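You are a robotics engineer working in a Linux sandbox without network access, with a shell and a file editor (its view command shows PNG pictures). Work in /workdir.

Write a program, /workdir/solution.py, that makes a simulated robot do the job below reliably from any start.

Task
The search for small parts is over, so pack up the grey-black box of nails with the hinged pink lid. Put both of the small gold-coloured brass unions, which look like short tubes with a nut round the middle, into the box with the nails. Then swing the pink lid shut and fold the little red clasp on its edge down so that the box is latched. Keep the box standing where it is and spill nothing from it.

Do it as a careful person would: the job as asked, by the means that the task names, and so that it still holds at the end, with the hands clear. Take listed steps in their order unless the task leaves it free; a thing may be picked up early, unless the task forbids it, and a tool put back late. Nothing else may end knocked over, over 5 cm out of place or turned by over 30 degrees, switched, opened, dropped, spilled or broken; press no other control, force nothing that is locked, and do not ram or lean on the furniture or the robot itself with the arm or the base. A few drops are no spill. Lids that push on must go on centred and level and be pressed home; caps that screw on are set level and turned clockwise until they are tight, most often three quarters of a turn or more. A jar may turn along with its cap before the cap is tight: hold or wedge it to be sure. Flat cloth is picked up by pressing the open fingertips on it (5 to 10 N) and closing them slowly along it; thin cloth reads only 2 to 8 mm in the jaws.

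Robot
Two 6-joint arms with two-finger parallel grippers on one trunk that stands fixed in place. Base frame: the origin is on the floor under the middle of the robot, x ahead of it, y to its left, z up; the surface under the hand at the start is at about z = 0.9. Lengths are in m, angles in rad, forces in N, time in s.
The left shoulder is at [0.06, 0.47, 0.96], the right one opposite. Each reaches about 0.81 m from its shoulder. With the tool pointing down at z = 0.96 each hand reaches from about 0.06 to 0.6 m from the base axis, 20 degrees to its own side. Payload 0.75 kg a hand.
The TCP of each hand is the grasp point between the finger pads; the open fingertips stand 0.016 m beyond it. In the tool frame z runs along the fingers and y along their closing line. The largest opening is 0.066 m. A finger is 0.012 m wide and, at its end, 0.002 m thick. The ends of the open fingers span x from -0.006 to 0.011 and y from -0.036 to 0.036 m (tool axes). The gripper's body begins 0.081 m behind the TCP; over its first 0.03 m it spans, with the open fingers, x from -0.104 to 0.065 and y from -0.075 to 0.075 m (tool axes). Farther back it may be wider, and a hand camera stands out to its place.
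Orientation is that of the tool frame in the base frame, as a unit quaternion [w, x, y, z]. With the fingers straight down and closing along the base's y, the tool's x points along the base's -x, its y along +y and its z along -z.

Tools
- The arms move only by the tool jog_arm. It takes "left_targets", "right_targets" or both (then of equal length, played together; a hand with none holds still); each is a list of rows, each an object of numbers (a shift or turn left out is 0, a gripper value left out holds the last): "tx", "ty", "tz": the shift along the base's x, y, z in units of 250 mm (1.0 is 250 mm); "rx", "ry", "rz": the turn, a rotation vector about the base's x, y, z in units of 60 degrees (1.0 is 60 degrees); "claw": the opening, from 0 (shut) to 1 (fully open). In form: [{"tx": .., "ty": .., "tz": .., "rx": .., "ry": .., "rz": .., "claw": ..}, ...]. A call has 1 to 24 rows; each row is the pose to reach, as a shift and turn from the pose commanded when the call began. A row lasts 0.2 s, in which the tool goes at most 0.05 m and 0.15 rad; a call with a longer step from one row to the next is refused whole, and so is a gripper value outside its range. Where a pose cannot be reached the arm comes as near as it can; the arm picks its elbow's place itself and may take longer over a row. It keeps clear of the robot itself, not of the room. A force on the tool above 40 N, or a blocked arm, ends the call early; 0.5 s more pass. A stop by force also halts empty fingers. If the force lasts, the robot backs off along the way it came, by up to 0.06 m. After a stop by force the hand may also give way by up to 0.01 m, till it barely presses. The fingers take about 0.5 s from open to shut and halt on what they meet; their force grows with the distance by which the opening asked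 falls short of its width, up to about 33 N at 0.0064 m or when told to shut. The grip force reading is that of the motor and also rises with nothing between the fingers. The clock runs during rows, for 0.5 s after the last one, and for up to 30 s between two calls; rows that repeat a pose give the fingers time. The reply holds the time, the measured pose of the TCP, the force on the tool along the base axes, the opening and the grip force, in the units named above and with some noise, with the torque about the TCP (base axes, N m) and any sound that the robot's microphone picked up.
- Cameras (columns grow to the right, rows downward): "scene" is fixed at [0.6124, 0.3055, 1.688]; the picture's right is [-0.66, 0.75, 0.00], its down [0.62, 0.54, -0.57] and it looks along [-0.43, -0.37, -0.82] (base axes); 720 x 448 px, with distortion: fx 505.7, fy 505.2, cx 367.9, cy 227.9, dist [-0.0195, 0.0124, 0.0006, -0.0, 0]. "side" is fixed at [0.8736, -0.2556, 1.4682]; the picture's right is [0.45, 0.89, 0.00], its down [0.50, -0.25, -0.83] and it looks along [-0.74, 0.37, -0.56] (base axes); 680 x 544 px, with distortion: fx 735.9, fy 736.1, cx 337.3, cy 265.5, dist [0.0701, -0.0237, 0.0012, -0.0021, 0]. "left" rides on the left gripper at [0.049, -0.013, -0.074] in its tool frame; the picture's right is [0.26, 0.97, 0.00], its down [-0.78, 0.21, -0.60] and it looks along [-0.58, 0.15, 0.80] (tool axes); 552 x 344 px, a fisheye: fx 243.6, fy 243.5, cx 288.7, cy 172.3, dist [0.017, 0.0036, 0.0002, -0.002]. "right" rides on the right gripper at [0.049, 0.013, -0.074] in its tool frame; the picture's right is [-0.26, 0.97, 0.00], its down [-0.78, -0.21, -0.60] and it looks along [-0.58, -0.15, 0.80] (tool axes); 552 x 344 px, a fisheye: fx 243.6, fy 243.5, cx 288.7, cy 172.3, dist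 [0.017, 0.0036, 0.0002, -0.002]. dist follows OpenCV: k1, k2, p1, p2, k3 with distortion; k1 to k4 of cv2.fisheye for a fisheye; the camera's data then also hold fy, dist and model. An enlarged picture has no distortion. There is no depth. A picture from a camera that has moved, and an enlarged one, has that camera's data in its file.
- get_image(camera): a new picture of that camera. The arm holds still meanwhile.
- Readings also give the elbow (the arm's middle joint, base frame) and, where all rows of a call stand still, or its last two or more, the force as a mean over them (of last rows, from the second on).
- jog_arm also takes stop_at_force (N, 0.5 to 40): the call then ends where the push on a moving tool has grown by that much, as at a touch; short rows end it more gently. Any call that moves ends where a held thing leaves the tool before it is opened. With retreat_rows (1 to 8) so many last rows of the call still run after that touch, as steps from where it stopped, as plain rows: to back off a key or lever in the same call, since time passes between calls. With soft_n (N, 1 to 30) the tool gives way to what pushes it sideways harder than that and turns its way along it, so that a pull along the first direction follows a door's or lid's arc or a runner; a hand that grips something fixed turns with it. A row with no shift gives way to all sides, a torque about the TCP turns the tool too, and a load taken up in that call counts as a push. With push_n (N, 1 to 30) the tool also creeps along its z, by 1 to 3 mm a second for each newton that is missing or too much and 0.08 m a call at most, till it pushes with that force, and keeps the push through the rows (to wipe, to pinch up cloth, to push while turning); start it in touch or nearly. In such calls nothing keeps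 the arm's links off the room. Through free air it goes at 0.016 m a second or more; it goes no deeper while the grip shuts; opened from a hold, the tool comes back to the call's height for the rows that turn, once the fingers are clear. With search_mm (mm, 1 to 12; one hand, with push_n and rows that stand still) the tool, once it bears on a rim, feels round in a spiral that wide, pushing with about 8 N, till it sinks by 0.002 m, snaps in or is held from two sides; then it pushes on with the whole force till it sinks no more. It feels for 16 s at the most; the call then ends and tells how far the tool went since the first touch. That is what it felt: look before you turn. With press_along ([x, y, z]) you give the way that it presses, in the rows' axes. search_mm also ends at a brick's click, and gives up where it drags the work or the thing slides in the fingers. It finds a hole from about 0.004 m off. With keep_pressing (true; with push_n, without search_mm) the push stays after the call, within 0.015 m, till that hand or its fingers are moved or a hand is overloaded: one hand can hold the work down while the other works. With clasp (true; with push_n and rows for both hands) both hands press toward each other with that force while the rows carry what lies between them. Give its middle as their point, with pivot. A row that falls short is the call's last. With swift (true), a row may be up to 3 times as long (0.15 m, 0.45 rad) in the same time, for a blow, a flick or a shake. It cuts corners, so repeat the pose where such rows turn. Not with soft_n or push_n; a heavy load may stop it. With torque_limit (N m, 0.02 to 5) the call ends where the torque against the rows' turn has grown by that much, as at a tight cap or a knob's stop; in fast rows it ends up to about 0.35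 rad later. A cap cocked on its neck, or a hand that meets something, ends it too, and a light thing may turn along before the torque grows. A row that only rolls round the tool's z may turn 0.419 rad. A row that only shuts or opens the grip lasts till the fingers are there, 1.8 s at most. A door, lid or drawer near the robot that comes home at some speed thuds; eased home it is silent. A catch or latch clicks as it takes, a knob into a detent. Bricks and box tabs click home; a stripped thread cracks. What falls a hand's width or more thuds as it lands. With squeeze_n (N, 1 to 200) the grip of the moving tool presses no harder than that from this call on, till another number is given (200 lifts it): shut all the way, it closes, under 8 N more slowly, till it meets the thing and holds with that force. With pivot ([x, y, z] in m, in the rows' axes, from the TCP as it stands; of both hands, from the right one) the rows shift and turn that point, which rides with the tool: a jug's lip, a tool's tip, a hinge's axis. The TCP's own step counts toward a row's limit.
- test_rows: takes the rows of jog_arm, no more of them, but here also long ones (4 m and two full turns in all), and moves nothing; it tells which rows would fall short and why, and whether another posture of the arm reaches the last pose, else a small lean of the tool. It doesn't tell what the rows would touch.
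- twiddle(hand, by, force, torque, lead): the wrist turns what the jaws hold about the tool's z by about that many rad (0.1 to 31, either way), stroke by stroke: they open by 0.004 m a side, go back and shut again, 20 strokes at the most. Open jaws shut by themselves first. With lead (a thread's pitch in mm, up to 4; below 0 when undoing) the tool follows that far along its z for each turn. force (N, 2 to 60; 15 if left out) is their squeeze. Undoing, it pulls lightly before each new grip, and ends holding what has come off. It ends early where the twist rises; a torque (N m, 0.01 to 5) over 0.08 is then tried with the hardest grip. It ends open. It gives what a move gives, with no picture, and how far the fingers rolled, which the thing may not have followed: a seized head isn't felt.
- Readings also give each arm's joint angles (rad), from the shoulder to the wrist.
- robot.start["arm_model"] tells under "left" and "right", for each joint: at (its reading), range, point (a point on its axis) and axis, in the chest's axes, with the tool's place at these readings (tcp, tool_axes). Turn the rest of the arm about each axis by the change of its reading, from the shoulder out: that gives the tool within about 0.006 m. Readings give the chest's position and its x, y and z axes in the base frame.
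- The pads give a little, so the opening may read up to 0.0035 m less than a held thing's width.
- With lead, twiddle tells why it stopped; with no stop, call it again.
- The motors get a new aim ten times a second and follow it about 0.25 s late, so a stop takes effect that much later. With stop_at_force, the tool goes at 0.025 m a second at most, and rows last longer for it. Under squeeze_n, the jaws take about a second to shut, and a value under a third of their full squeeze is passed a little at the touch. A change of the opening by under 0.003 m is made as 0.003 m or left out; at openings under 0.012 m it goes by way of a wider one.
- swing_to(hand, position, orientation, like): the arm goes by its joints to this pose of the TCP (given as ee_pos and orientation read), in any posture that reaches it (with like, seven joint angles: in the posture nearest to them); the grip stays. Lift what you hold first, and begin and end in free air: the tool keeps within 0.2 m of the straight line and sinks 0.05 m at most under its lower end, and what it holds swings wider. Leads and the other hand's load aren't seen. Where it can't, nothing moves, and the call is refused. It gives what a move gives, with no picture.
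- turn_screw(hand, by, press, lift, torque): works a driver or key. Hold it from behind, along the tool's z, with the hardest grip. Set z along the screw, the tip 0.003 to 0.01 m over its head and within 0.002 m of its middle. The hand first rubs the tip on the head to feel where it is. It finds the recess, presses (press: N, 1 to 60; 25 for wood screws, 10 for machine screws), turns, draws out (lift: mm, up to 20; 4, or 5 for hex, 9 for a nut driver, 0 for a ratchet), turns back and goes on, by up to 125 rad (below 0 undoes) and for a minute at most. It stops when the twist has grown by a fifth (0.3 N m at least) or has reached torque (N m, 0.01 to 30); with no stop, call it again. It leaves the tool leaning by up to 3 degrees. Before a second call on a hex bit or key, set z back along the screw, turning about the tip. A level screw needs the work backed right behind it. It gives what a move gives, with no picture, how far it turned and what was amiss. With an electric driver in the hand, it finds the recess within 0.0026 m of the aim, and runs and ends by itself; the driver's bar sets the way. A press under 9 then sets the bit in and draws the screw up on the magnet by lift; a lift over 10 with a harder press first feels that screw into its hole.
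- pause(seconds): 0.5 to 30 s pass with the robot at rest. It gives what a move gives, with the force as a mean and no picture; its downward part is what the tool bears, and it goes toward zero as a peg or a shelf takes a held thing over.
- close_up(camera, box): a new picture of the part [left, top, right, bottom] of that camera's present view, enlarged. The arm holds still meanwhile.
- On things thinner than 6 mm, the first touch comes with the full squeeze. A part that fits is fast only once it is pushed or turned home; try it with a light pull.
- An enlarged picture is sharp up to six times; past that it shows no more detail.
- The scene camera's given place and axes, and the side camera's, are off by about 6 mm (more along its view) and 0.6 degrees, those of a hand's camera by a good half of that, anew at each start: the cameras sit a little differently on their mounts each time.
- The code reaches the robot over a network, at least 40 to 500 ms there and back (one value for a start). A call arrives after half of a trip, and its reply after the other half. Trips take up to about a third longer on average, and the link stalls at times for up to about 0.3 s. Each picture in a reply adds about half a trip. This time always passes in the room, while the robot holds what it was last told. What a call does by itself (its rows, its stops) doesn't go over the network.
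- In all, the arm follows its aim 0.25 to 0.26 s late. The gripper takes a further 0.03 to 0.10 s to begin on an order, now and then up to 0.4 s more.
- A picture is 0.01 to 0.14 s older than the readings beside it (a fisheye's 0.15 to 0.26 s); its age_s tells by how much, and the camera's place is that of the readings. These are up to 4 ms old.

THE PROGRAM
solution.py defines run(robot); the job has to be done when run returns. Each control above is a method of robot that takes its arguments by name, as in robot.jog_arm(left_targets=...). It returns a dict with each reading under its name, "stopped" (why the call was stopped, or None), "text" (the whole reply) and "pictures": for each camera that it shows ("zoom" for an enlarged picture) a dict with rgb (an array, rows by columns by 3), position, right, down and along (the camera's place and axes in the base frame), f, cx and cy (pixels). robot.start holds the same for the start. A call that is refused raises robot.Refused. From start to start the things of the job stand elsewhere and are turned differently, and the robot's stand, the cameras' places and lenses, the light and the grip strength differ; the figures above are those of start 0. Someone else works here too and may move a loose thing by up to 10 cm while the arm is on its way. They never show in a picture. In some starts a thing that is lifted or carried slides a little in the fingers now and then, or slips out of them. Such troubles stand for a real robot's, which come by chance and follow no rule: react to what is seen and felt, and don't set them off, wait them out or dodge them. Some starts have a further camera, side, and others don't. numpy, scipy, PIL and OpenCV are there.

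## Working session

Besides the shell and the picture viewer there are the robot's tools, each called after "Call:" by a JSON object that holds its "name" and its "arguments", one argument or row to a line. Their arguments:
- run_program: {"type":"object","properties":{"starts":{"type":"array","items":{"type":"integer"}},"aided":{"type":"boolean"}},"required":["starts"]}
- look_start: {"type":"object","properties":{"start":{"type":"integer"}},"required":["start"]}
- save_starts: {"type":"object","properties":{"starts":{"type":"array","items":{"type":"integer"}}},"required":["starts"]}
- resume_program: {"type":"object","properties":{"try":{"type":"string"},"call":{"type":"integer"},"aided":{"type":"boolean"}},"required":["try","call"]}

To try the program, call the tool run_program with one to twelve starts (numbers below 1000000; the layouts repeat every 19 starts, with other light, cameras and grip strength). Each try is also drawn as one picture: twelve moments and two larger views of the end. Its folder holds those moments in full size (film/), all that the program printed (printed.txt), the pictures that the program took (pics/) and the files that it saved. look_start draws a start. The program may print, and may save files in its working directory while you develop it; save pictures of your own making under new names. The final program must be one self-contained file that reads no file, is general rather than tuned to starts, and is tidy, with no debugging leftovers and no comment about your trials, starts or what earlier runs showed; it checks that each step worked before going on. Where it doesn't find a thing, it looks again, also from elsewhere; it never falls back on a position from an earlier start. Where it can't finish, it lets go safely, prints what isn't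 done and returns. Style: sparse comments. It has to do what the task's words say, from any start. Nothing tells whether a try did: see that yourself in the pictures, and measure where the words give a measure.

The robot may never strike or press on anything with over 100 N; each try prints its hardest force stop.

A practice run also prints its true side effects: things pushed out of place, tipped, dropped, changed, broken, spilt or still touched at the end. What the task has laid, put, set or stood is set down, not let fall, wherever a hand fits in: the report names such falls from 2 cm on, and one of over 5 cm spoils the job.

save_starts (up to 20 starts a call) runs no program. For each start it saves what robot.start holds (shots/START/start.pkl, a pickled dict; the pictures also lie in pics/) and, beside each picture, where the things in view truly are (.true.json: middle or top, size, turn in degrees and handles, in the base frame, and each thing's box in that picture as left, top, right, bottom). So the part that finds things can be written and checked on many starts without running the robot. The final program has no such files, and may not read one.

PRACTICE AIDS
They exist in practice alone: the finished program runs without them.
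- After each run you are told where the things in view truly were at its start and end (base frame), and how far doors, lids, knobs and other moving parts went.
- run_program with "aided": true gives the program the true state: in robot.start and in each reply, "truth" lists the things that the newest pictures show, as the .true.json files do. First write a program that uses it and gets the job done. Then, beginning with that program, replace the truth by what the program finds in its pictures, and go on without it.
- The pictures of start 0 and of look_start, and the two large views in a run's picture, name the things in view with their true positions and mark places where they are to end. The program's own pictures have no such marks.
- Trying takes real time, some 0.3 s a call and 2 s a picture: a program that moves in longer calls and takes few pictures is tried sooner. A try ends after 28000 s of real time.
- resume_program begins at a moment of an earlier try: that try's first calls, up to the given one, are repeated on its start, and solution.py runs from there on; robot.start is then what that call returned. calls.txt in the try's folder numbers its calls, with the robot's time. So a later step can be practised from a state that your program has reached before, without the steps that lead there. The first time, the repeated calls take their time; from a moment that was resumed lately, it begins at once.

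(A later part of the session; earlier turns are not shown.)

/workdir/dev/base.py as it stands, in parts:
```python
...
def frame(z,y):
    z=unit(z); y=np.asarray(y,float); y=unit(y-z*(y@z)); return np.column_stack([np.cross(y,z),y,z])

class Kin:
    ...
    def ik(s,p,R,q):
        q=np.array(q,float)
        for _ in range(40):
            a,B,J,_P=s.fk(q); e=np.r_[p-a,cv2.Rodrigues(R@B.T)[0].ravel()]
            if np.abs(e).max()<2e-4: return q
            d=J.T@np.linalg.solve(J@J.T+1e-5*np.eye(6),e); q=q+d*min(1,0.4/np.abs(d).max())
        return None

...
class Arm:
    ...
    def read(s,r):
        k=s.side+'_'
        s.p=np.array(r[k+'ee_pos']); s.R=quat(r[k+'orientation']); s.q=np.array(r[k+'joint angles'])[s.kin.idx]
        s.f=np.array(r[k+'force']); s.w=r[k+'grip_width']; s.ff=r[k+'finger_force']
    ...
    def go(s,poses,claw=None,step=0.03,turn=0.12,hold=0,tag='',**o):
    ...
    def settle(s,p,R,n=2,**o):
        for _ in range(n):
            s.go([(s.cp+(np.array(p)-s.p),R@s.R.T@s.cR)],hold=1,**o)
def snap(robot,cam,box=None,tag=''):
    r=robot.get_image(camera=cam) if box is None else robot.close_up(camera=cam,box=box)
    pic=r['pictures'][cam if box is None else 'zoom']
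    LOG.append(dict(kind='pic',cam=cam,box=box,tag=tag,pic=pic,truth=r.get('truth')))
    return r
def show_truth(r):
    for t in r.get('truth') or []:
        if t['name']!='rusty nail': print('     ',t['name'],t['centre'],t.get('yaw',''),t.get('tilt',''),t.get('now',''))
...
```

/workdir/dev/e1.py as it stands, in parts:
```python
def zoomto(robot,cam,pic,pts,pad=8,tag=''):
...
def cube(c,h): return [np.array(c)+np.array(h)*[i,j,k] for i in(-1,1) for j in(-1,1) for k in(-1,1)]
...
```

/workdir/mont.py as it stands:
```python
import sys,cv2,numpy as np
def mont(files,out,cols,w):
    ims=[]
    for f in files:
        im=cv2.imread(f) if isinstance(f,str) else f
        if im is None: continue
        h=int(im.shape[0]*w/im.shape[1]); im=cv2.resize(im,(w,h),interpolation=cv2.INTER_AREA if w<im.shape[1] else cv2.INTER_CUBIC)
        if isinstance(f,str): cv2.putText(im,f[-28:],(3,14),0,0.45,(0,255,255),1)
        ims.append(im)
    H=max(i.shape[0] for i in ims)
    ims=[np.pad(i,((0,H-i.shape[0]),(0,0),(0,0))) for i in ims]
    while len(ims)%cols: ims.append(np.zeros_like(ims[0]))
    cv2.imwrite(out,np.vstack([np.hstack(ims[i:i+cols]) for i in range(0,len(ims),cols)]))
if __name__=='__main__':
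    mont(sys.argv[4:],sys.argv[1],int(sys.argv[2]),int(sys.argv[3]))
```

View /workdir/v/a.png

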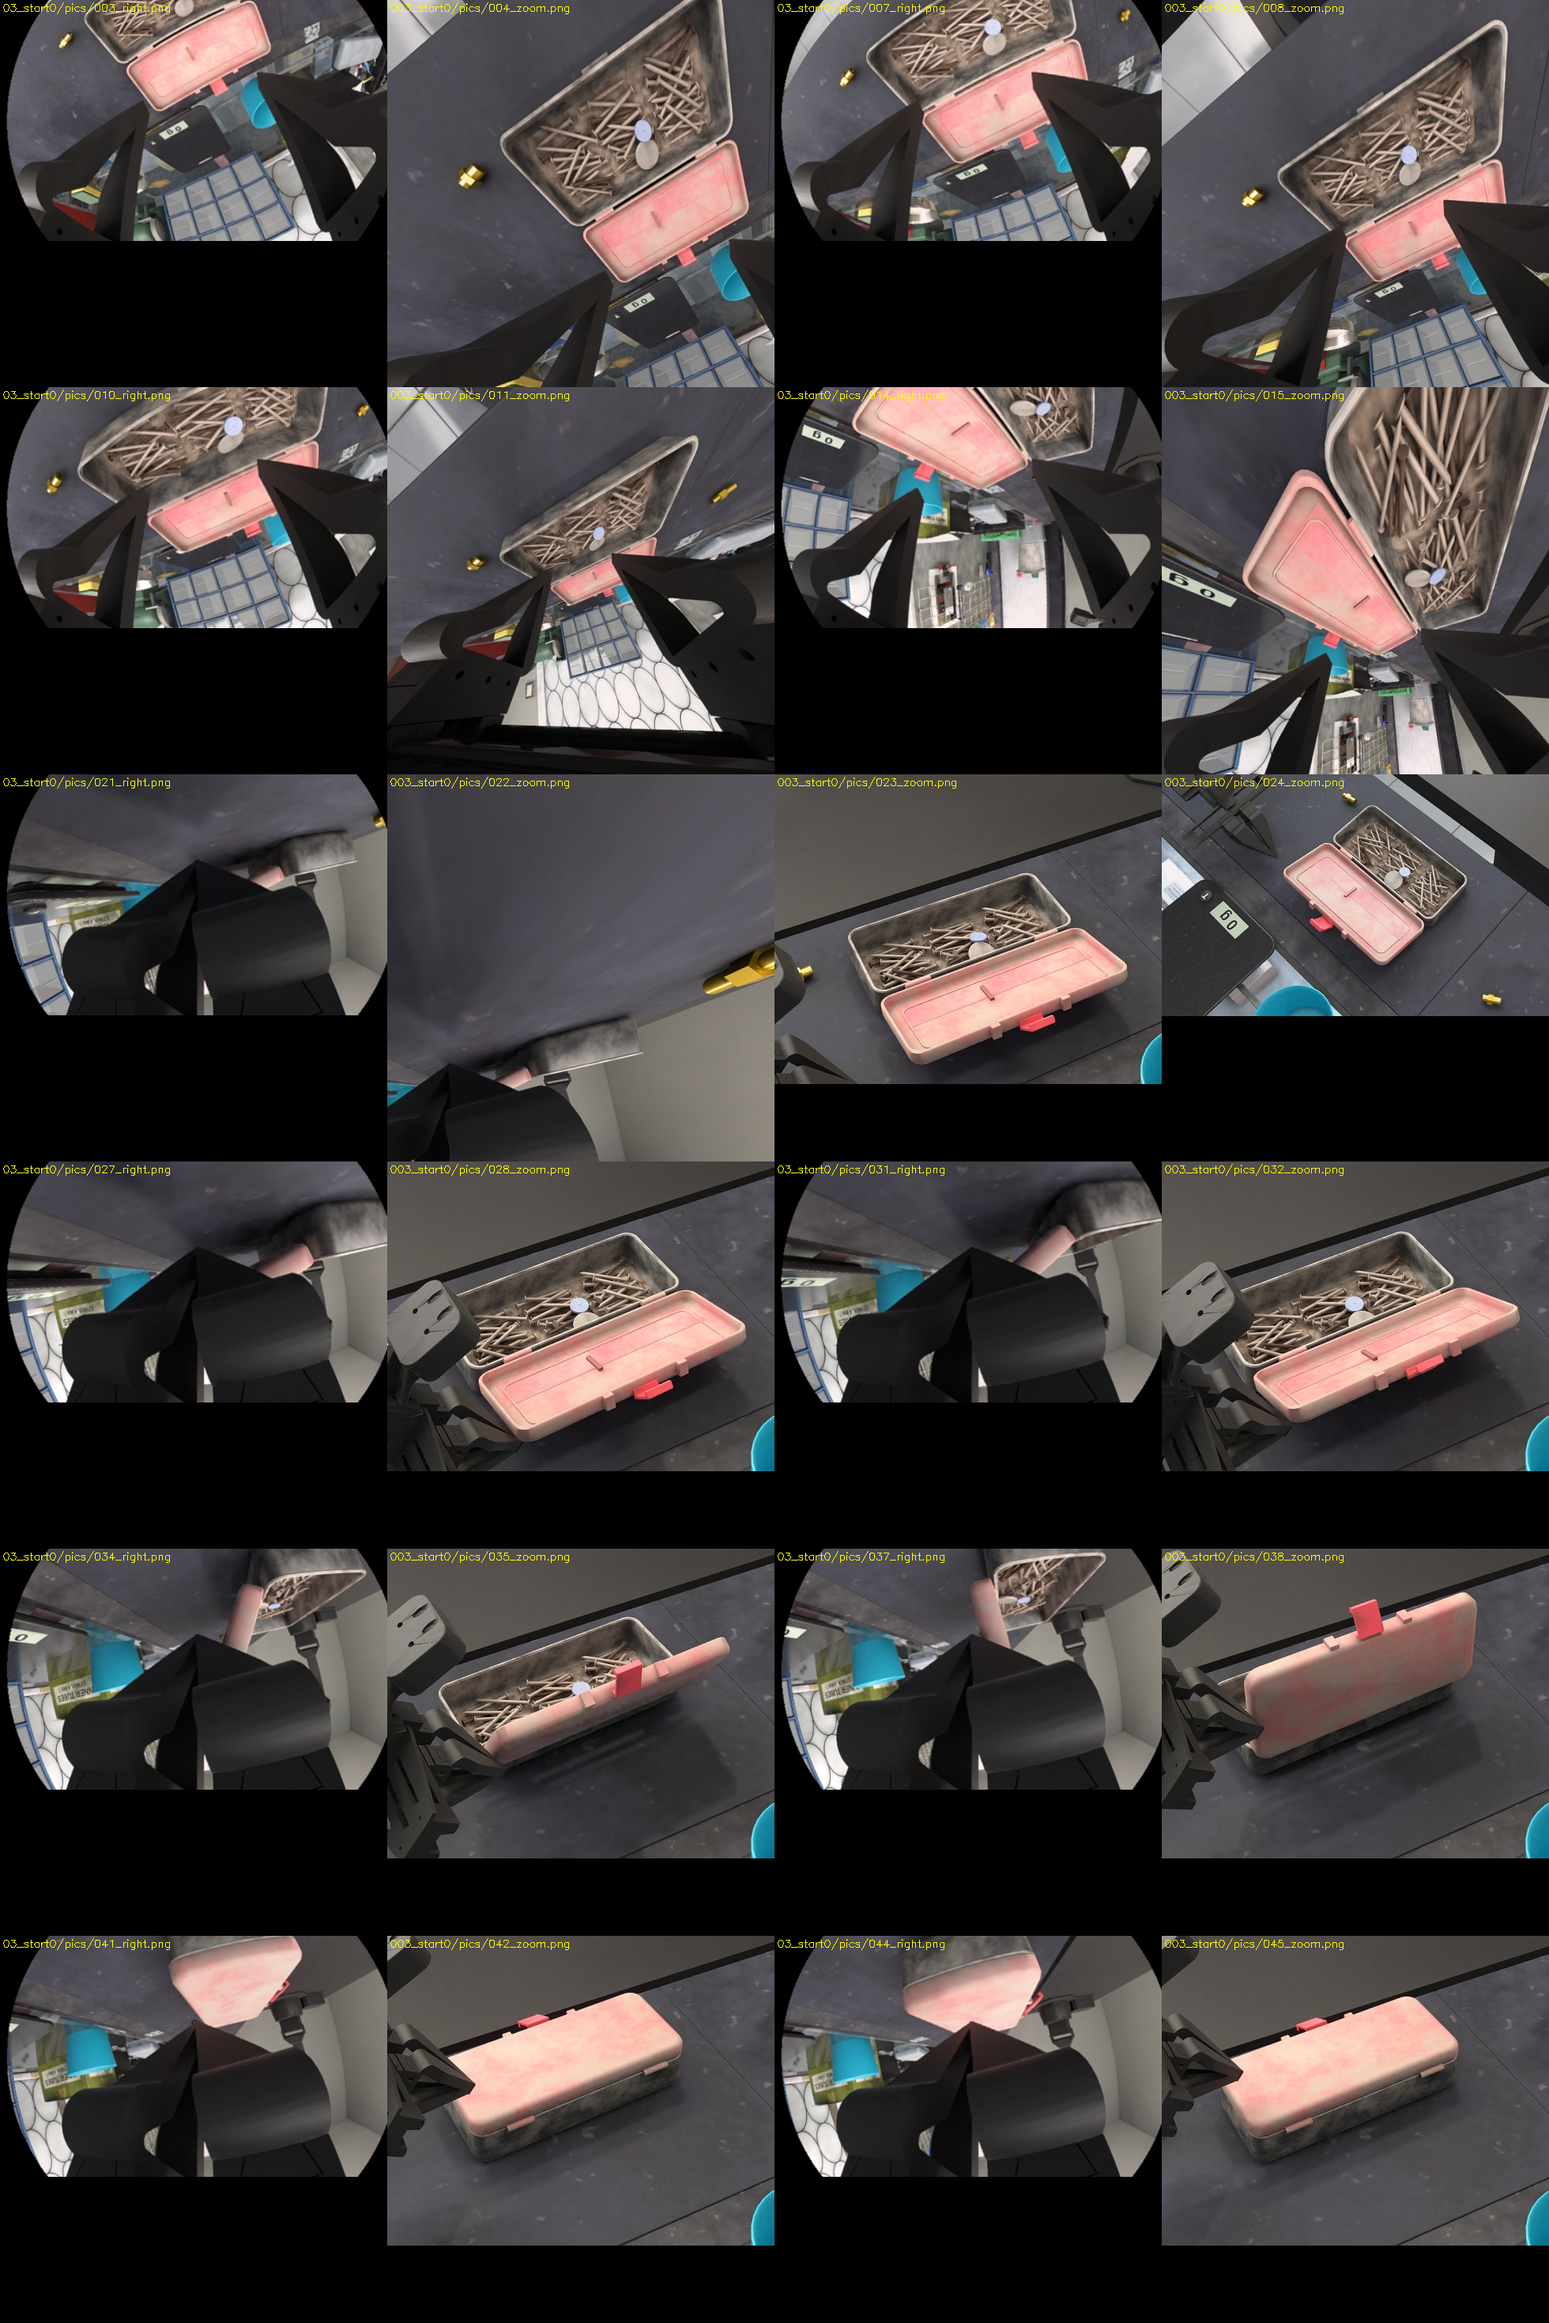

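```bash
cd /workdir; tail -3 runs/003_start0/calls.txt; ls runs/003_start0; sed -n '/^def zoomto/,/^    finally/p' dev/e1.py >> dev/base.py; cat > dev/e2.py <<'E'
def main(robot):
    print(robot.start.keys())
    r=robot.pause(seconds=0.5)
    for k,v in r.items():
        if k not in robot.start: robot.start[k]=v
    if 'arm_model' not in robot.start: robot.start['arm_model']=pickle.load(open('/workdir/shots/0/start.pkl','rb'))['arm_model']
    L,R=Arm(robot,'left'),Arm(robot,'right')
    S={c:snap(robot,c)['pictures'][c] for c in('side','scene')}
    T=frame([0.6,0.1,-0.8],[0,1,0])
    R.go([([0.33,-0.12,1.05],R.cR)],claw=0)
    R.go([([0.28,-0.021,1.02],T)],hold=2)
    for c in S: zoomto(robot,c,S[c],cube(R.p,[.035]*3))
    R.go([([0.28,-0.021,1.02],T)],hold=2,claw=0.4)
    for c in S: zoomto(robot,c,S[c],cube(R.p,[.035]*3))
    snap(robot,'right'); snap(robot,'right',[220,80,340,200])
    R.go([([0.278,-0.021,0.975],T)],hold=2,claw=0.1); R.settle([0.278,-0.021,0.975],T)
    off=R.cp-R.p
    for p in [[0.279,-0.021,0.955],[0.281,-0.021,0.946],[0.286,-0.021,0.940],[0.292,-0.021,0.938],[0.298,-0.021,0.938],[0.304,-0.021,0.938],[0.31,-0.021,0.938]]:
        R.go([(p+off,R.cR)],step=0.005,hold=2)
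        snap(robot,'right'); show_truth(zoomto(robot,'scene',S['scene'],cube([0.30,-0.02,0.94],[.035]*3)))
E
cat dev/base.py dev/e2.py > solution.py
```

```text
38 35.5 s jog_arm
39 35.9 s get_image
40 36.1 s close_up
calls.txt
film
film.png
log.pkl
pics
printed.txt
solution.py
```

Call:
{"name": "resume_program", "arguments": {
  "try": "runs/003_start0",
  "call": 40,
  "aided": true
}}

```text
start 0: the program ran to its end; ended at 64 s after 36 calls; force stops 0; side effects: nail box clasp is still touched; picture: runs/004_start0/film.png
truly, at the start (base frame, m): brass union middle [0.422, 0.201, 0.906], turned 118.0 degrees; nail box middle [0.359, -0.03, 0.917], turned -90.0 degrees; brass union middle [0.323, -0.183, 0.906], turned 96.0 degrees; nail box lid middle [0.454, -0.03, 0.935], turned to 166.0 degrees (shut 0.0, open 166.0); nail box clasp middle [0.507, -0.03, 0.953], turned to 60.0 degrees (shut 0.0, open 60.0); rusty nail middle [0.339, 0.034, 0.914], turned -65.0 degrees; rusty nail middle [0.343, 0.025, 0.917], turned -128.0 degrees; rusty nail middle [0.328, 0.032, 0.906], turned -88.0 degrees; rusty nail middle [0.359, 0.033, 0.916], turned 45.0 degrees; rusty nail middle [0.338, 0.03, 0.909], turned -124.0 degrees; rusty nail middle [0.352, 0.029, 0.913], turned 120.0 degrees; rusty nail middle [0.349, 0.029, 0.91], turned 67.0 degrees; rusty nail middle [0.339, 0.03, 0.906], turned 93.0 degrees; rusty nail middle [0.348, 0.027, 0.906], turned -85.0 degrees; rusty nail middle [0.366, 0.027, 0.913], turned -77.0 degrees; rusty nail middle [0.358, 0.029, 0.909], turned -106.0 degrees
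truly, at the end (base frame, m): brass union middle [0.422, 0.201, 0.906], turned 118.0 degrees; nail box middle [0.378, -0.016, 0.917], turned -84.0 degrees; brass union middle [0.323, -0.183, 0.906], turned 96.0 degrees; nail box lid middle [0.379, -0.015, 0.946], turned to -0.0 degrees (shut 0.0, open 166.0); nail box clasp middle [0.33, -0.021, 0.934], turned to 10.1 degrees (shut 0.0, open 60.0); rusty nail middle [0.349, -0.022, 0.906], turned 96.0 degrees; rusty nail middle [0.359, -0.015, 0.909], turned 73.0 degrees; rusty nail middle [0.363, -0.021, 0.913], turned 108.0 degrees; rusty nail middle [0.358, -0.017, 0.906], turned -78.0 degrees; rusty nail middle [0.364, -0.022, 0.909], turned 84.0 degrees; rusty nail middle [0.37, -0.019, 0.909], turned -97.0 degrees; rusty nail middle [0.37, -0.019, 0.906], turned 97.0 degrees; rusty nail middle [0.374, -0.019, 0.912], turned -75.0 degrees; rusty nail middle [0.362, -0.066, 0.91], turned -122.0 degrees; rusty nail middle [0.376, -0.008, 0.915], turned -111.0 degrees; rusty nail middle [0.381, -0.019, 0.909], turned 81.0 degrees
truly, parts that move: nail box lid turns from 0 (shut) to 166 (open) degrees: 166 at the start, -0 to 166 on the way, -0 at the end; nail box clasp turns from 0 (shut) to 60 (open) degrees: 60 at the start, 10.1 to 60 on the way, 10.1 at the end; counting scale tare button slides from 0 (shut) to 2 (open) mm: -0 at the start, -0 to -0 on the way, -0 at the end
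 box clasp [0.297, -0.02, 0.942]   59.9
 t=53.8 right cmd [ 0.284  -0.0199  0.9345] err mm [-4.4 -0.5 15.4] deg [-1.9 -1.4  0.6] q [ 1.34  0.36  1.59 -0.71  1.03  1.62] F [-1.2  2.   5.9] w 0.0059 0.1 []
      brass union [0.422, 0.201, 0.906] 118.0 0 
      nail box [0.352, -0.018, 0.917] -87.0 0 
      brass union [0.323, -0.183, 0.906] 96.0 0 
      nail box lid [0.353, -0.018, 0.946]   -0.0
      nail box clasp [0.299, -0.02, 0.939]   43.7
 t=55.8 right cmd [ 0.289  -0.0199  0.9285] err mm [-4.8 -0.7 14.6] deg [-2.  -1.2  0.7] q [ 1.33  0.37  1.6  -0.71  1.01  1.62] F [-2.   1.6  6.4] w 0.0059 0.0 []
      brass union [0.422, 0.201, 0.906] 118.0 0 
      nail box [0.354, -0.017, 0.917] -87.0 0 
      brass union [0.323, -0.183, 0.906] 96.0 0 
      nail box lid [0.355, -0.017, 0.946]   -0.0
      nail box clasp [0.305, -0.02, 0.934]   10.2
 t=57.9 right cmd [ 0.295  -0.0199  0.9265] err mm [-3.9 -2.7 11.5] deg [-2.4 -1.1  0.5] q [ 1.31  0.38  1.6  -0.71  1.    1.62] F [-4.  -7.8  2.6] w 0.0059 0.2 []
      brass union [0.422, 0.201, 0.906] 118.0 0 
      nail box [0.361, -0.017, 0.917] -85.0 0 
      brass union [0.323, -0.183, 0.906] 96.0 0 
      nail box lid [0.362, -0.017, 0.946]   -0.0
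      nail box clasp [0.313, -0.022, 0.934]   10.1
 t=59.9 right cmd [ 0.301  -0.0199  0.9265] err mm [-4.3 -3.7 10.9] deg [-2.8 -1.2  0.5] q [ 1.3   0.39  1.59 -0.71  1.    1.6 ] F [ -6.9 -14.1   0.6] w 0.0059 0.1 []
      brass union [0.422, 0.201, 0.906] 118.0 0 
      nail box [0.367, -0.017, 0.917] -84.0 0 
      brass union [0.323, -0.183, 0.906] 96.0 0 
      nail box lid [0.368, -0.017, 0.946]   -0.0
      nail box clasp [0.318, -0.022, 0.934]   10.1
 t=61.8 right cmd [ 0.307  -0.0199  0.9265] err mm [-5.3 -3.5 10.8] deg [-2.8 -1.2  0.5] q [ 1.29  0.39  1.58 -0.71  0.99  1.59] F [ -5.8 -14.8   0.6] w 0.0059 0.0 []
      brass union [0.422, 0.201, 0.906] 118.0 0 
      nail box [0.371, -0.016, 0.917] -84.0 0 
      brass union [0.323, -0.183, 0.906] 96.0 0 
      nail box lid [0.372, -0.016, 0.946]   -0.0
      nail box clasp [0.323, -0.021, 0.934]   10.1
 t=63.8 right cmd [ 0.313  -0.0199  0.9265] err mm [-4.4 -3.8 10. ] deg [-2.8 -1.1  0.3] q [ 1.28  0.4   1.57 -0.71  0.99  1.58] F [ -6.9 -14.4   0. ] w 0.0059 0.0 []
      brass union [0.422, 0.201, 0.906] 118.0 0 
      nail box [0.378, -0.016, 0.917] -84.0 0 
      brass union [0.323, -0.183, 0.906] 96.0 0 
      nail box lid [0.379, -0.015, 0.946]   -0.0
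      nail box clasp [0.33, -0.021, 0.934]   10.1
```

```bash
cd /workdir; head -22 runs/004_start0/printed.txt; ls runs/004_start0/pics/*.png | wc -l; python3 mont.py v/a.png 5 390 $(ls runs/004_start0/pics/0*.png | grep -v 000_)
```

```text
dict_keys(['stopped', 'text', 'time', 'left_ee_pos', 'left_orientation', 'left_force', 'left_torque', 'left_grip_width', 'left_finger_force', 'left_joint angles', 'left_elbow', 'right_ee_pos', 'right_orientation', 'right_force', 'right_torque', 'right_grip_width', 'right_finger_force', 'right_joint angles', 'right_elbow', 'chest position', 'chest axes', '2.03 times; it has an f, cx and cy of its own', 'truth', 'pictures', 'arm_model'])
 t=39.4 right cmd [ 0.33 -0.12  1.05] err mm [ 0.1  0.2 -4.3] deg [-0.3  0.1 -0.4] q [ 0.61 -0.04  1.95  1.03  0.89 -1.49] F [ 0.7  0.1 -8.5] w 0.0 22.7 []
 t=43.1 right cmd [ 0.28  -0.021  1.02 ] err mm [ 0.1 -4.1 10.8] deg [-2.5 -1.4  0.6] q [ 1.35  0.3   1.41 -0.66  1.25  1.44] F [ -1.7 -17.   -5. ] w 0.0 22.9 []
 t=45.2 right cmd [ 0.28  -0.021  1.02 ] err mm [-0.7 -3.6 10.8] deg [-2.4 -1.1  0.4] q [ 1.35  0.3   1.41 -0.66  1.26  1.44] F [ -2.7 -16.8  -5.2] w 0.0259 0.1 []
 t=47.8 right cmd [ 0.278 -0.021  0.975] err mm [-0.4 -2.4 12.9] deg [-2.4 -0.9  0.2] q [ 1.35  0.33  1.51 -0.69  1.16  1.54] F [-0.2  1.8  6.7] w 0.0059 0.0 []
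 t=48.9 right cmd [ 0.2784 -0.0186  0.9621] err mm [-3.3 -0.8 12.8] deg [-2.  -1.3  0. ] q [ 1.35  0.33  1.55 -0.69  1.09  1.6 ] F [-0.5  2.4  6. ] w 0.0059 0.0 []
 t=49.9 right cmd [ 0.2813 -0.0202  0.9622] err mm [-3.  -1.1 11.5] deg [-2.2 -1.5  0.4] q [ 1.34  0.33  1.55 -0.68  1.09  1.58] F [-1.5  0.2  4.4] w 0.0059 0.1 []
 t=51.8 right cmd [ 0.282  -0.0199  0.9435] err mm [-3.2 -0.8 13.8] deg [-1.9 -1.4  0.5] q [ 1.34  0.35  1.58 -0.7   1.05  1.61] F [-0.8  2.4  6.4] w 0.0059 0.0 []
      brass union [0.422, 0.201, 0.906] 118.0 0 
      nail box [0.352, -0.018, 0.917] -87.0 0 
      brass union [0.323, -0.183, 0.906] 96.0 0 
      nail box lid [0.353, -0.018, 0.946]   -0.0
      nail box clasp [0.297, -0.02, 0.942]   59.9
 t=53.8 right cmd [ 0.284  -0.0199  0.9345] err mm [-4.4 -0.5 15.4] deg [-1.9 -1.4  0.6] q [ 1.34  0.36  1.59 -0.71  1.03  1.62] F [-1.2  2.   5.9] w 0.0059 0.1 []
      brass union [0.422, 0.201, 0.906] 118.0 0 
      nail box [0.352, -0.018, 0.917] -87.0 0 
      brass union [0.323, -0.183, 0.906] 96.0 0 
      nail box lid [0.353, -0.018, 0.946]   -0.0
      nail box clasp [0.299, -0.02, 0.939]   43.7
 t=55.8 right cmd [ 0.289  -0.0199  0.9285] err mm [-4.8 -0.7 14.6] deg [-2.  -1.2  0.7] q [ 1.33  0.37  1.6  -0.71  1.01  1.62] F [-2.   1.6  6.4] w 0.0059 0.0 []
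      brass union [0.422, 0.201, 0.906] 118.0 0 
      nail box [0.354, -0.017, 0.917] -87.0 0 
23
```

View /workdir/v/a.png

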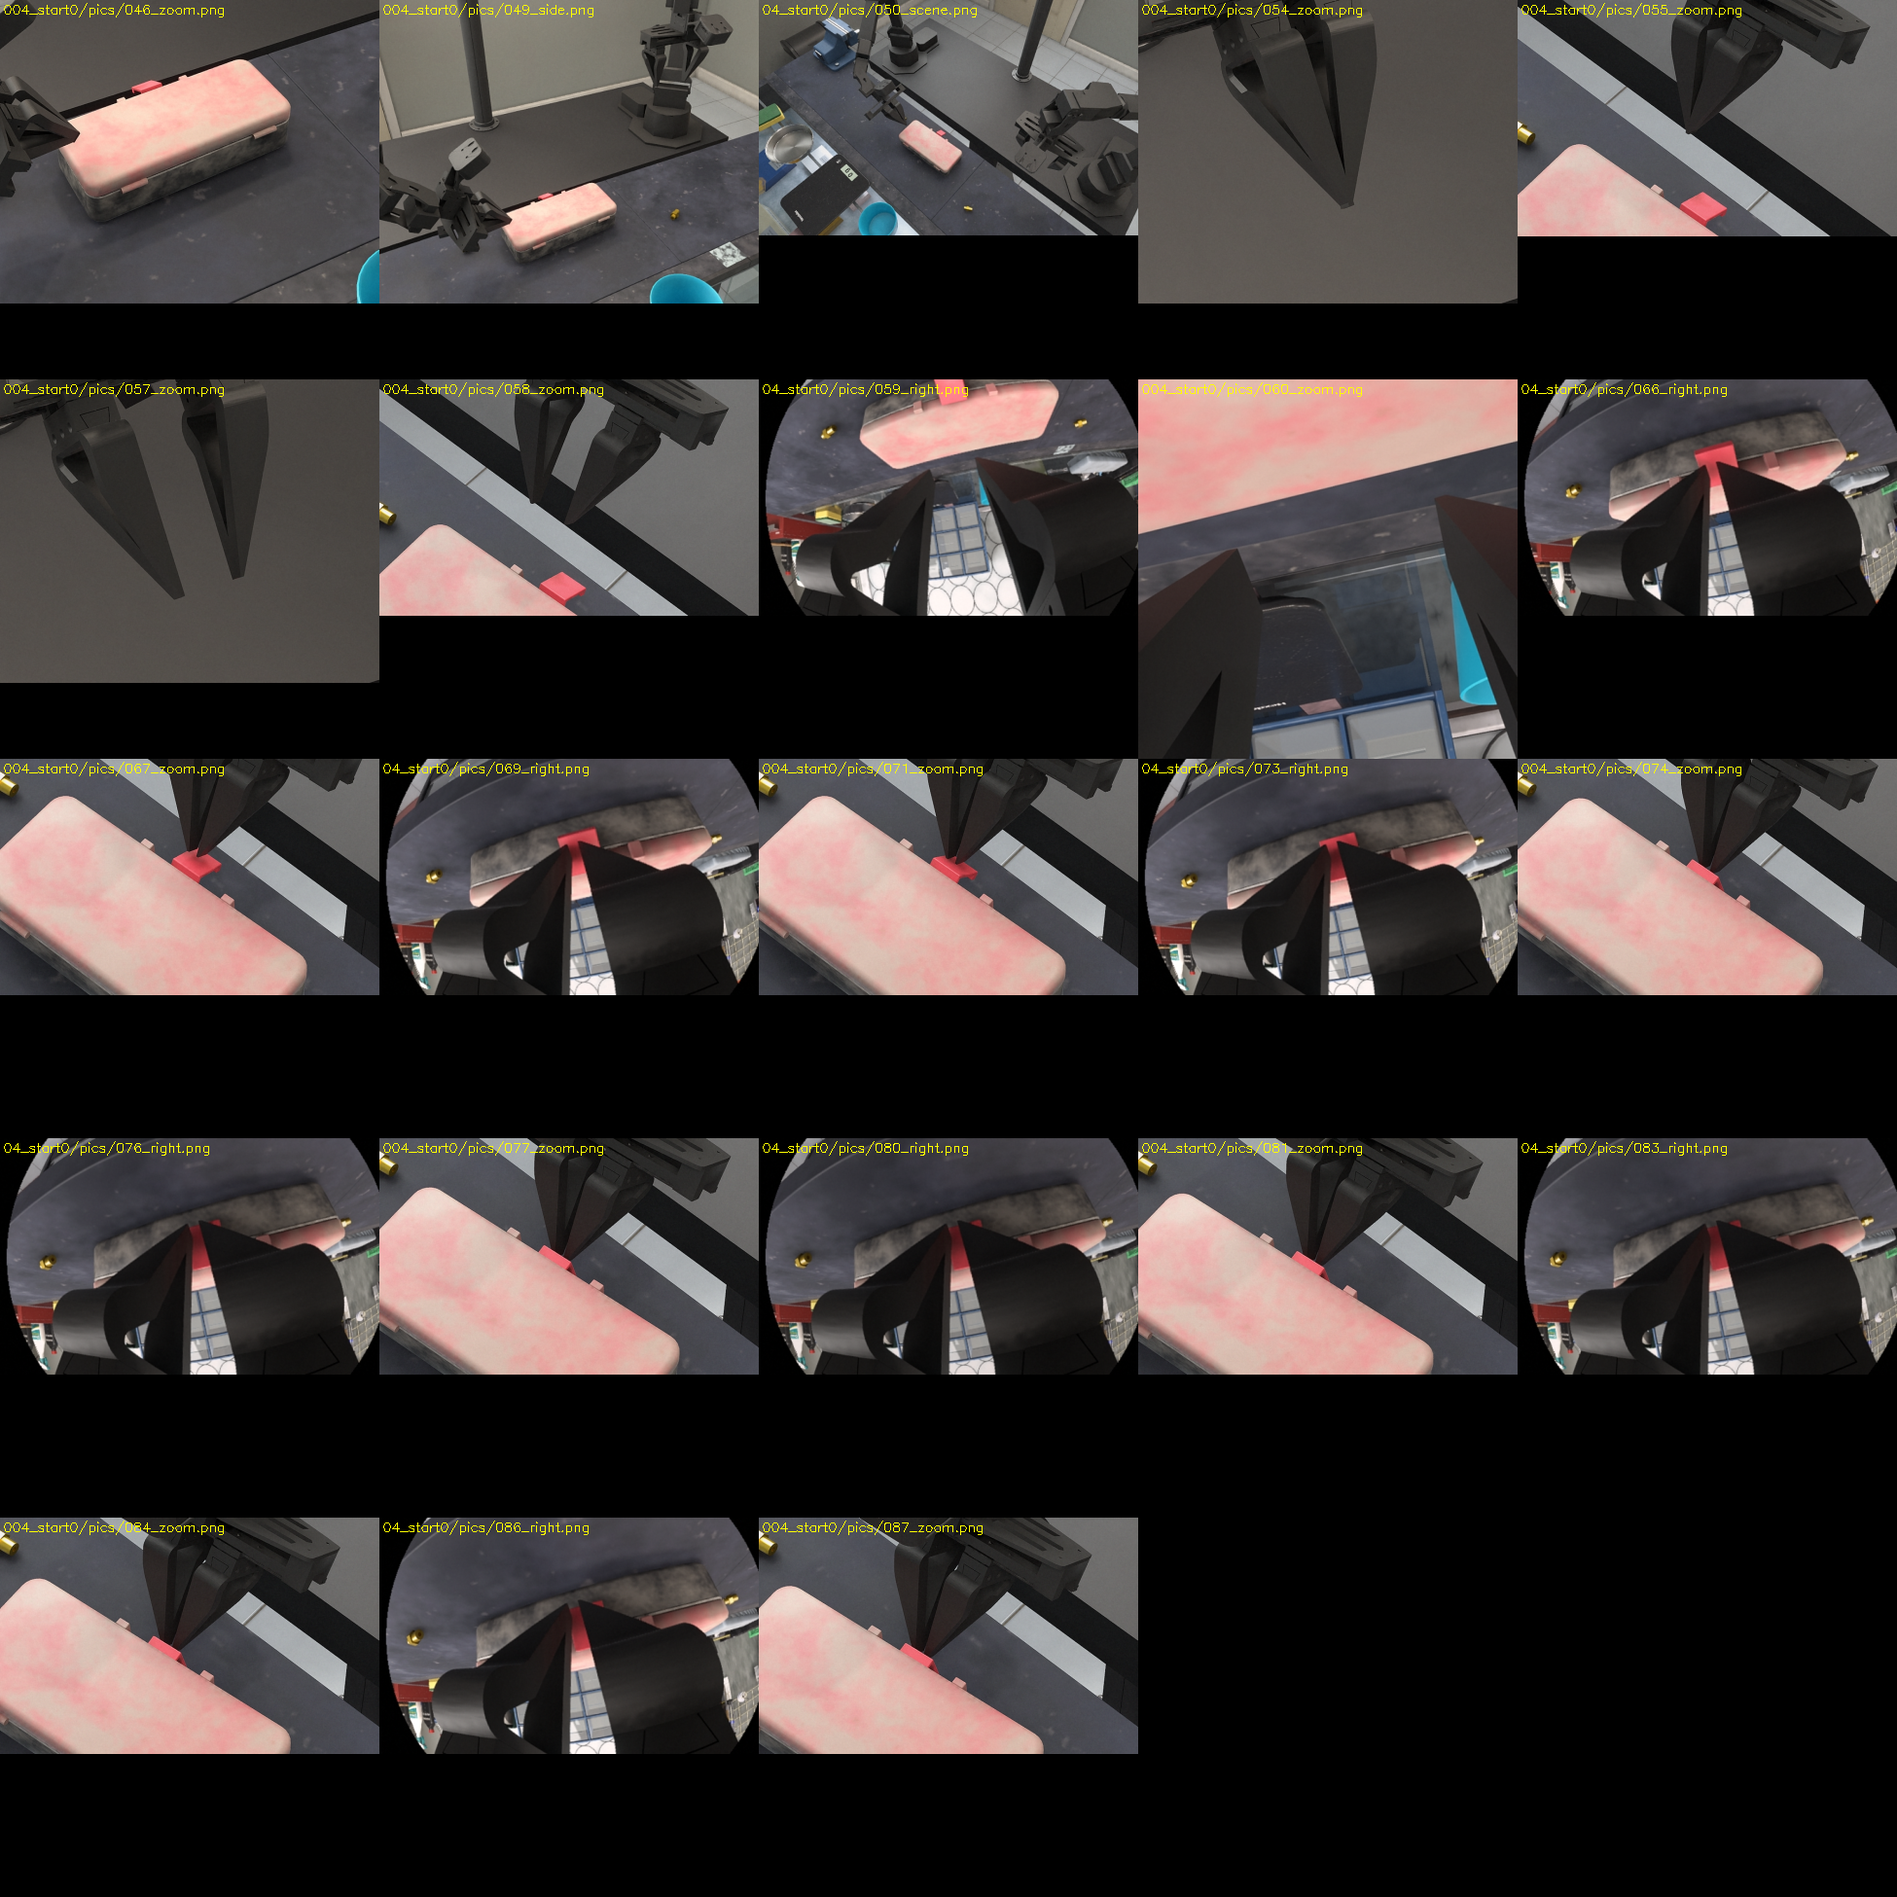

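```bash
cd /workdir; tail -3 runs/004_start0/calls.txt; cat > dev/e3.py <<'E'
def main(robot):
    L,R=Arm(robot,'left'),Arm(robot,'right')
    S={c:snap(robot,c)['pictures'][c] for c in('scene',)}
    R.cp=np.array([0.313,-0.0199,0.9265]); R.cR=frame([0.6,0.1,-0.8],[0,1,0])
    T=frame([0.1,-0.65,-0.75],[1,0.15,0])
    print(L.kin.ik(np.array([0.38,0.03,0.96]),T,L.q))
    L.go([([0.37,0.10,1.06],T)],claw=0.3)
    L.go([([0.38,0.04,0.975],T)],hold=1)
    snap(robot,'scene'); snap(robot,'left')
    L.go([([0.38,0.04,0.945],T)],step=0.005,stop_at_force=8)
    show_truth(snap(robot,'scene'))
    r=L.go([(L.cp,L.cR)],hold=8,push_n=15,press_along=[0,0,-1],keep_pressing=True); print(r['text'])
    show_truth(snap(robot,'scene')); snap(robot,'left')
    for i in range(7):
        r=R.go([(R.cp+[0.004,0,0],R.cR)],step=0.002,hold=2); L.read(r); print('   L',L.p,L.f)
        show_truth(zoomto(robot,'scene',S['scene'],cube([0.33,-0.02,0.94],[.035]*3)))
    R.go([(R.cp+[-0.05,0,0.02],R.cR)],step=0.01,hold=1)
    snap(robot,'right'); show_truth(snap(robot,'right',[200,20,380,170]))
    L.go([(L.cp+[0,0,0.05],L.cR)],step=0.01,hold=1); show_truth(snap(robot,'scene'))
E
cat dev/base.py dev/e3.py > solution.py
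```

```text
74 63.8 s jog_arm
75 64.0 s get_image
76 64.2 s close_up
```

Call:
{"name": "resume_program", "arguments": {
  "try": "runs/004_start0",
  "call": 76,
  "aided": true
}}

```text
start 0: the program ran to its end; ended at 94 s after 29 calls; force stops 0; side effects: none; picture: runs/005_start0/film.png
truly, at the start (base frame, m): brass union middle [0.422, 0.201, 0.906], turned 118.0 degrees; nail box middle [0.359, -0.03, 0.917], turned -90.0 degrees; brass union middle [0.323, -0.183, 0.906], turned 96.0 degrees; nail box lid middle [0.454, -0.03, 0.935], turned to 166.0 degrees (shut 0.0, open 166.0); nail box clasp middle [0.507, -0.03, 0.953], turned to 60.0 degrees (shut 0.0, open 60.0); rusty nail middle [0.339, 0.034, 0.914], turned -65.0 degrees; rusty nail middle [0.343, 0.025, 0.917], turned -128.0 degrees; rusty nail middle [0.328, 0.032, 0.906], turned -88.0 degrees; rusty nail middle [0.359, 0.033, 0.916], turned 45.0 degrees; rusty nail middle [0.338, 0.03, 0.909], turned -124.0 degrees; rusty nail middle [0.352, 0.029, 0.913], turned 120.0 degrees; rusty nail middle [0.349, 0.029, 0.91], turned 67.0 degrees; rusty nail middle [0.339, 0.03, 0.906], turned 93.0 degrees; rusty nail middle [0.348, 0.027, 0.906], turned -85.0 degrees; rusty nail middle [0.366, 0.027, 0.913], turned -77.0 degrees; rusty nail middle [0.358, 0.029, 0.909], turned -106.0 degrees
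truly, at the end (base frame, m): brass union middle [0.422, 0.201, 0.906], turned 118.0 degrees; nail box middle [0.379, -0.014, 0.917], turned -83.0 degrees; brass union middle [0.323, -0.183, 0.906], turned 96.0 degrees; nail box lid middle [0.38, -0.014, 0.946], turned to -0.0 degrees (shut 0.0, open 166.0); nail box clasp middle [0.331, -0.02, 0.934], turned to 10.3 degrees (shut 0.0, open 60.0); blanking disc middle [0.406, 0.004, 0.913], turned -87.0 degrees; rusty nail middle [0.406, -0.064, 0.912], turned 78.0 degrees; rusty nail middle [0.41, -0.072, 0.91], turned -110.0 degrees; teal wash tub middle [0.62, 0.05, 0.935], turned -90.0 degrees; counting scale tare button middle [0.584, -0.205, 0.919], slid to -0.0 (shut 0.0, open 0.002); counting scale middle [0.67, -0.15, 0.909], turned -90.0 degrees; wheel bearing box middle [0.615, -0.18, 0.72], turned -93.0 degrees
truly, parts that move: nail box lid turns from 0 (shut) to 166 (open) degrees: 166 at the start, -0 to 166 on the way, -0 at the end; nail box clasp turns from 0 (shut) to 60 (open) degrees: 60 at the start, 10.1 to 60 on the way, 10.3 at the end; counting scale tare button slides from 0 (shut) to 2 (open) mm: -0 at the start, -0 to -0 on the way, -0 at the end
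  10.3
      teal wash tub [0.62, 0.05, 0.935] -90.0 0 
      counting scale tare button [0.584, -0.205, 0.919]   -0.0
      counting scale [0.67, -0.15, 0.909] -90.0 0 
      wheel bearing box [0.615, -0.18, 0.72] -93.0 0 
      small ring spanner [0.694, 0.282, 0.903] 82.0 0 
      white packing bag [0.8, 0.204, 1.013]   
 t=88.7 right cmd [ 0.341  -0.0199  0.9265] err mm [-15.   -0.9  12.2] deg [-1.   0.5  1.4] q [ 1.24  0.42  1.54 -0.68  0.97  1.51] F [-15.4 -19.6  -0.1] w 0.0653 0.1 []
   L [0.3889 0.0406 0.9664] [ 5.2  1.2 20.9]
      brass union [0.422, 0.201, 0.906] 118.0 0 
      nail box [0.387, -0.017, 0.917] -85.0 0 
      brass union [0.323, -0.183, 0.906] 96.0 0 
      nail box lid [0.388, -0.017, 0.946]   -0.0
      nail box clasp [0.339, -0.022, 0.934]   10.3
      teal wash tub [0.62, 0.05, 0.935] -90.0 0 
      counting scale tare button [0.584, -0.205, 0.919]   -0.0
      counting scale [0.67, -0.15, 0.909] -90.0 0 
      wheel bearing box [0.615, -0.18, 0.72] -93.0 0 
      small ring spanner [0.694, 0.282, 0.903] 82.0 0 
      white packing bag [0.8, 0.204, 1.013]   
 t=91.2 right cmd [ 0.291  -0.0199  0.9465] err mm [-2.5  0.5 -1.3] deg [-1.5  0.4  0.3] q [ 1.32  0.39  1.56 -0.69  1.04  1.58] F [ 6.  18.2 -3.5] w 0.0661 0.1 []
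      brass union [0.422, 0.201, 0.906] 118.0 0 
      nail box [0.387, -0.017, 0.917] -85.0 0 
      brass union [0.323, -0.183, 0.906] 96.0 0 
      nail box lid [0.388, -0.017, 0.946]   -0.0
      nail box clasp [0.339, -0.022, 0.934]   10.3
      blanking disc [0.414, 0.0, 0.913] -88.0 14 
      teal wash tub [0.62, 0.05, 0.935] -90.0 0 
      counting scale tare button [0.584, -0.205, 0.919]   -0.0
      counting scale [0.67, -0.15, 0.909] -90.0 0 
      wheel bearing box [0.615, -0.18, 0.72] -93.0 0 
      white packing bag [0.8, 0.204, 1.013]   
 t=93.8 left cmd [0.38  0.04  0.995] err mm [ -1.2   2.4 -22.4] deg [ 1.1  1.7 -0.7] q [ 0.78  0.3   1.62  0.64  0.75 -1.01] F [-3.3  3.8 -8. ] w 0.0194 0.0 []
      brass union [0.422, 0.201, 0.906] 118.0 0 
      nail box [0.379, -0.014, 0.917] -83.0 0 
      brass union [0.323, -0.183, 0.906] 96.0 0 
      nail box lid [0.38, -0.014, 0.946]   -0.0
      nail box clasp [0.331, -0.02, 0.934]   10.3
      blanking disc [0.406, 0.004, 0.913] -87.0 14 
      teal wash tub [0.62, 0.05, 0.935] -90.0 0 
      counting scale tare button [0.584, -0.205, 0.919]   -0.0
      counting scale [0.67, -0.15, 0.909] -90.0 0 
      wheel bearing box [0.615, -0.18, 0.72] -93.0 0
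```

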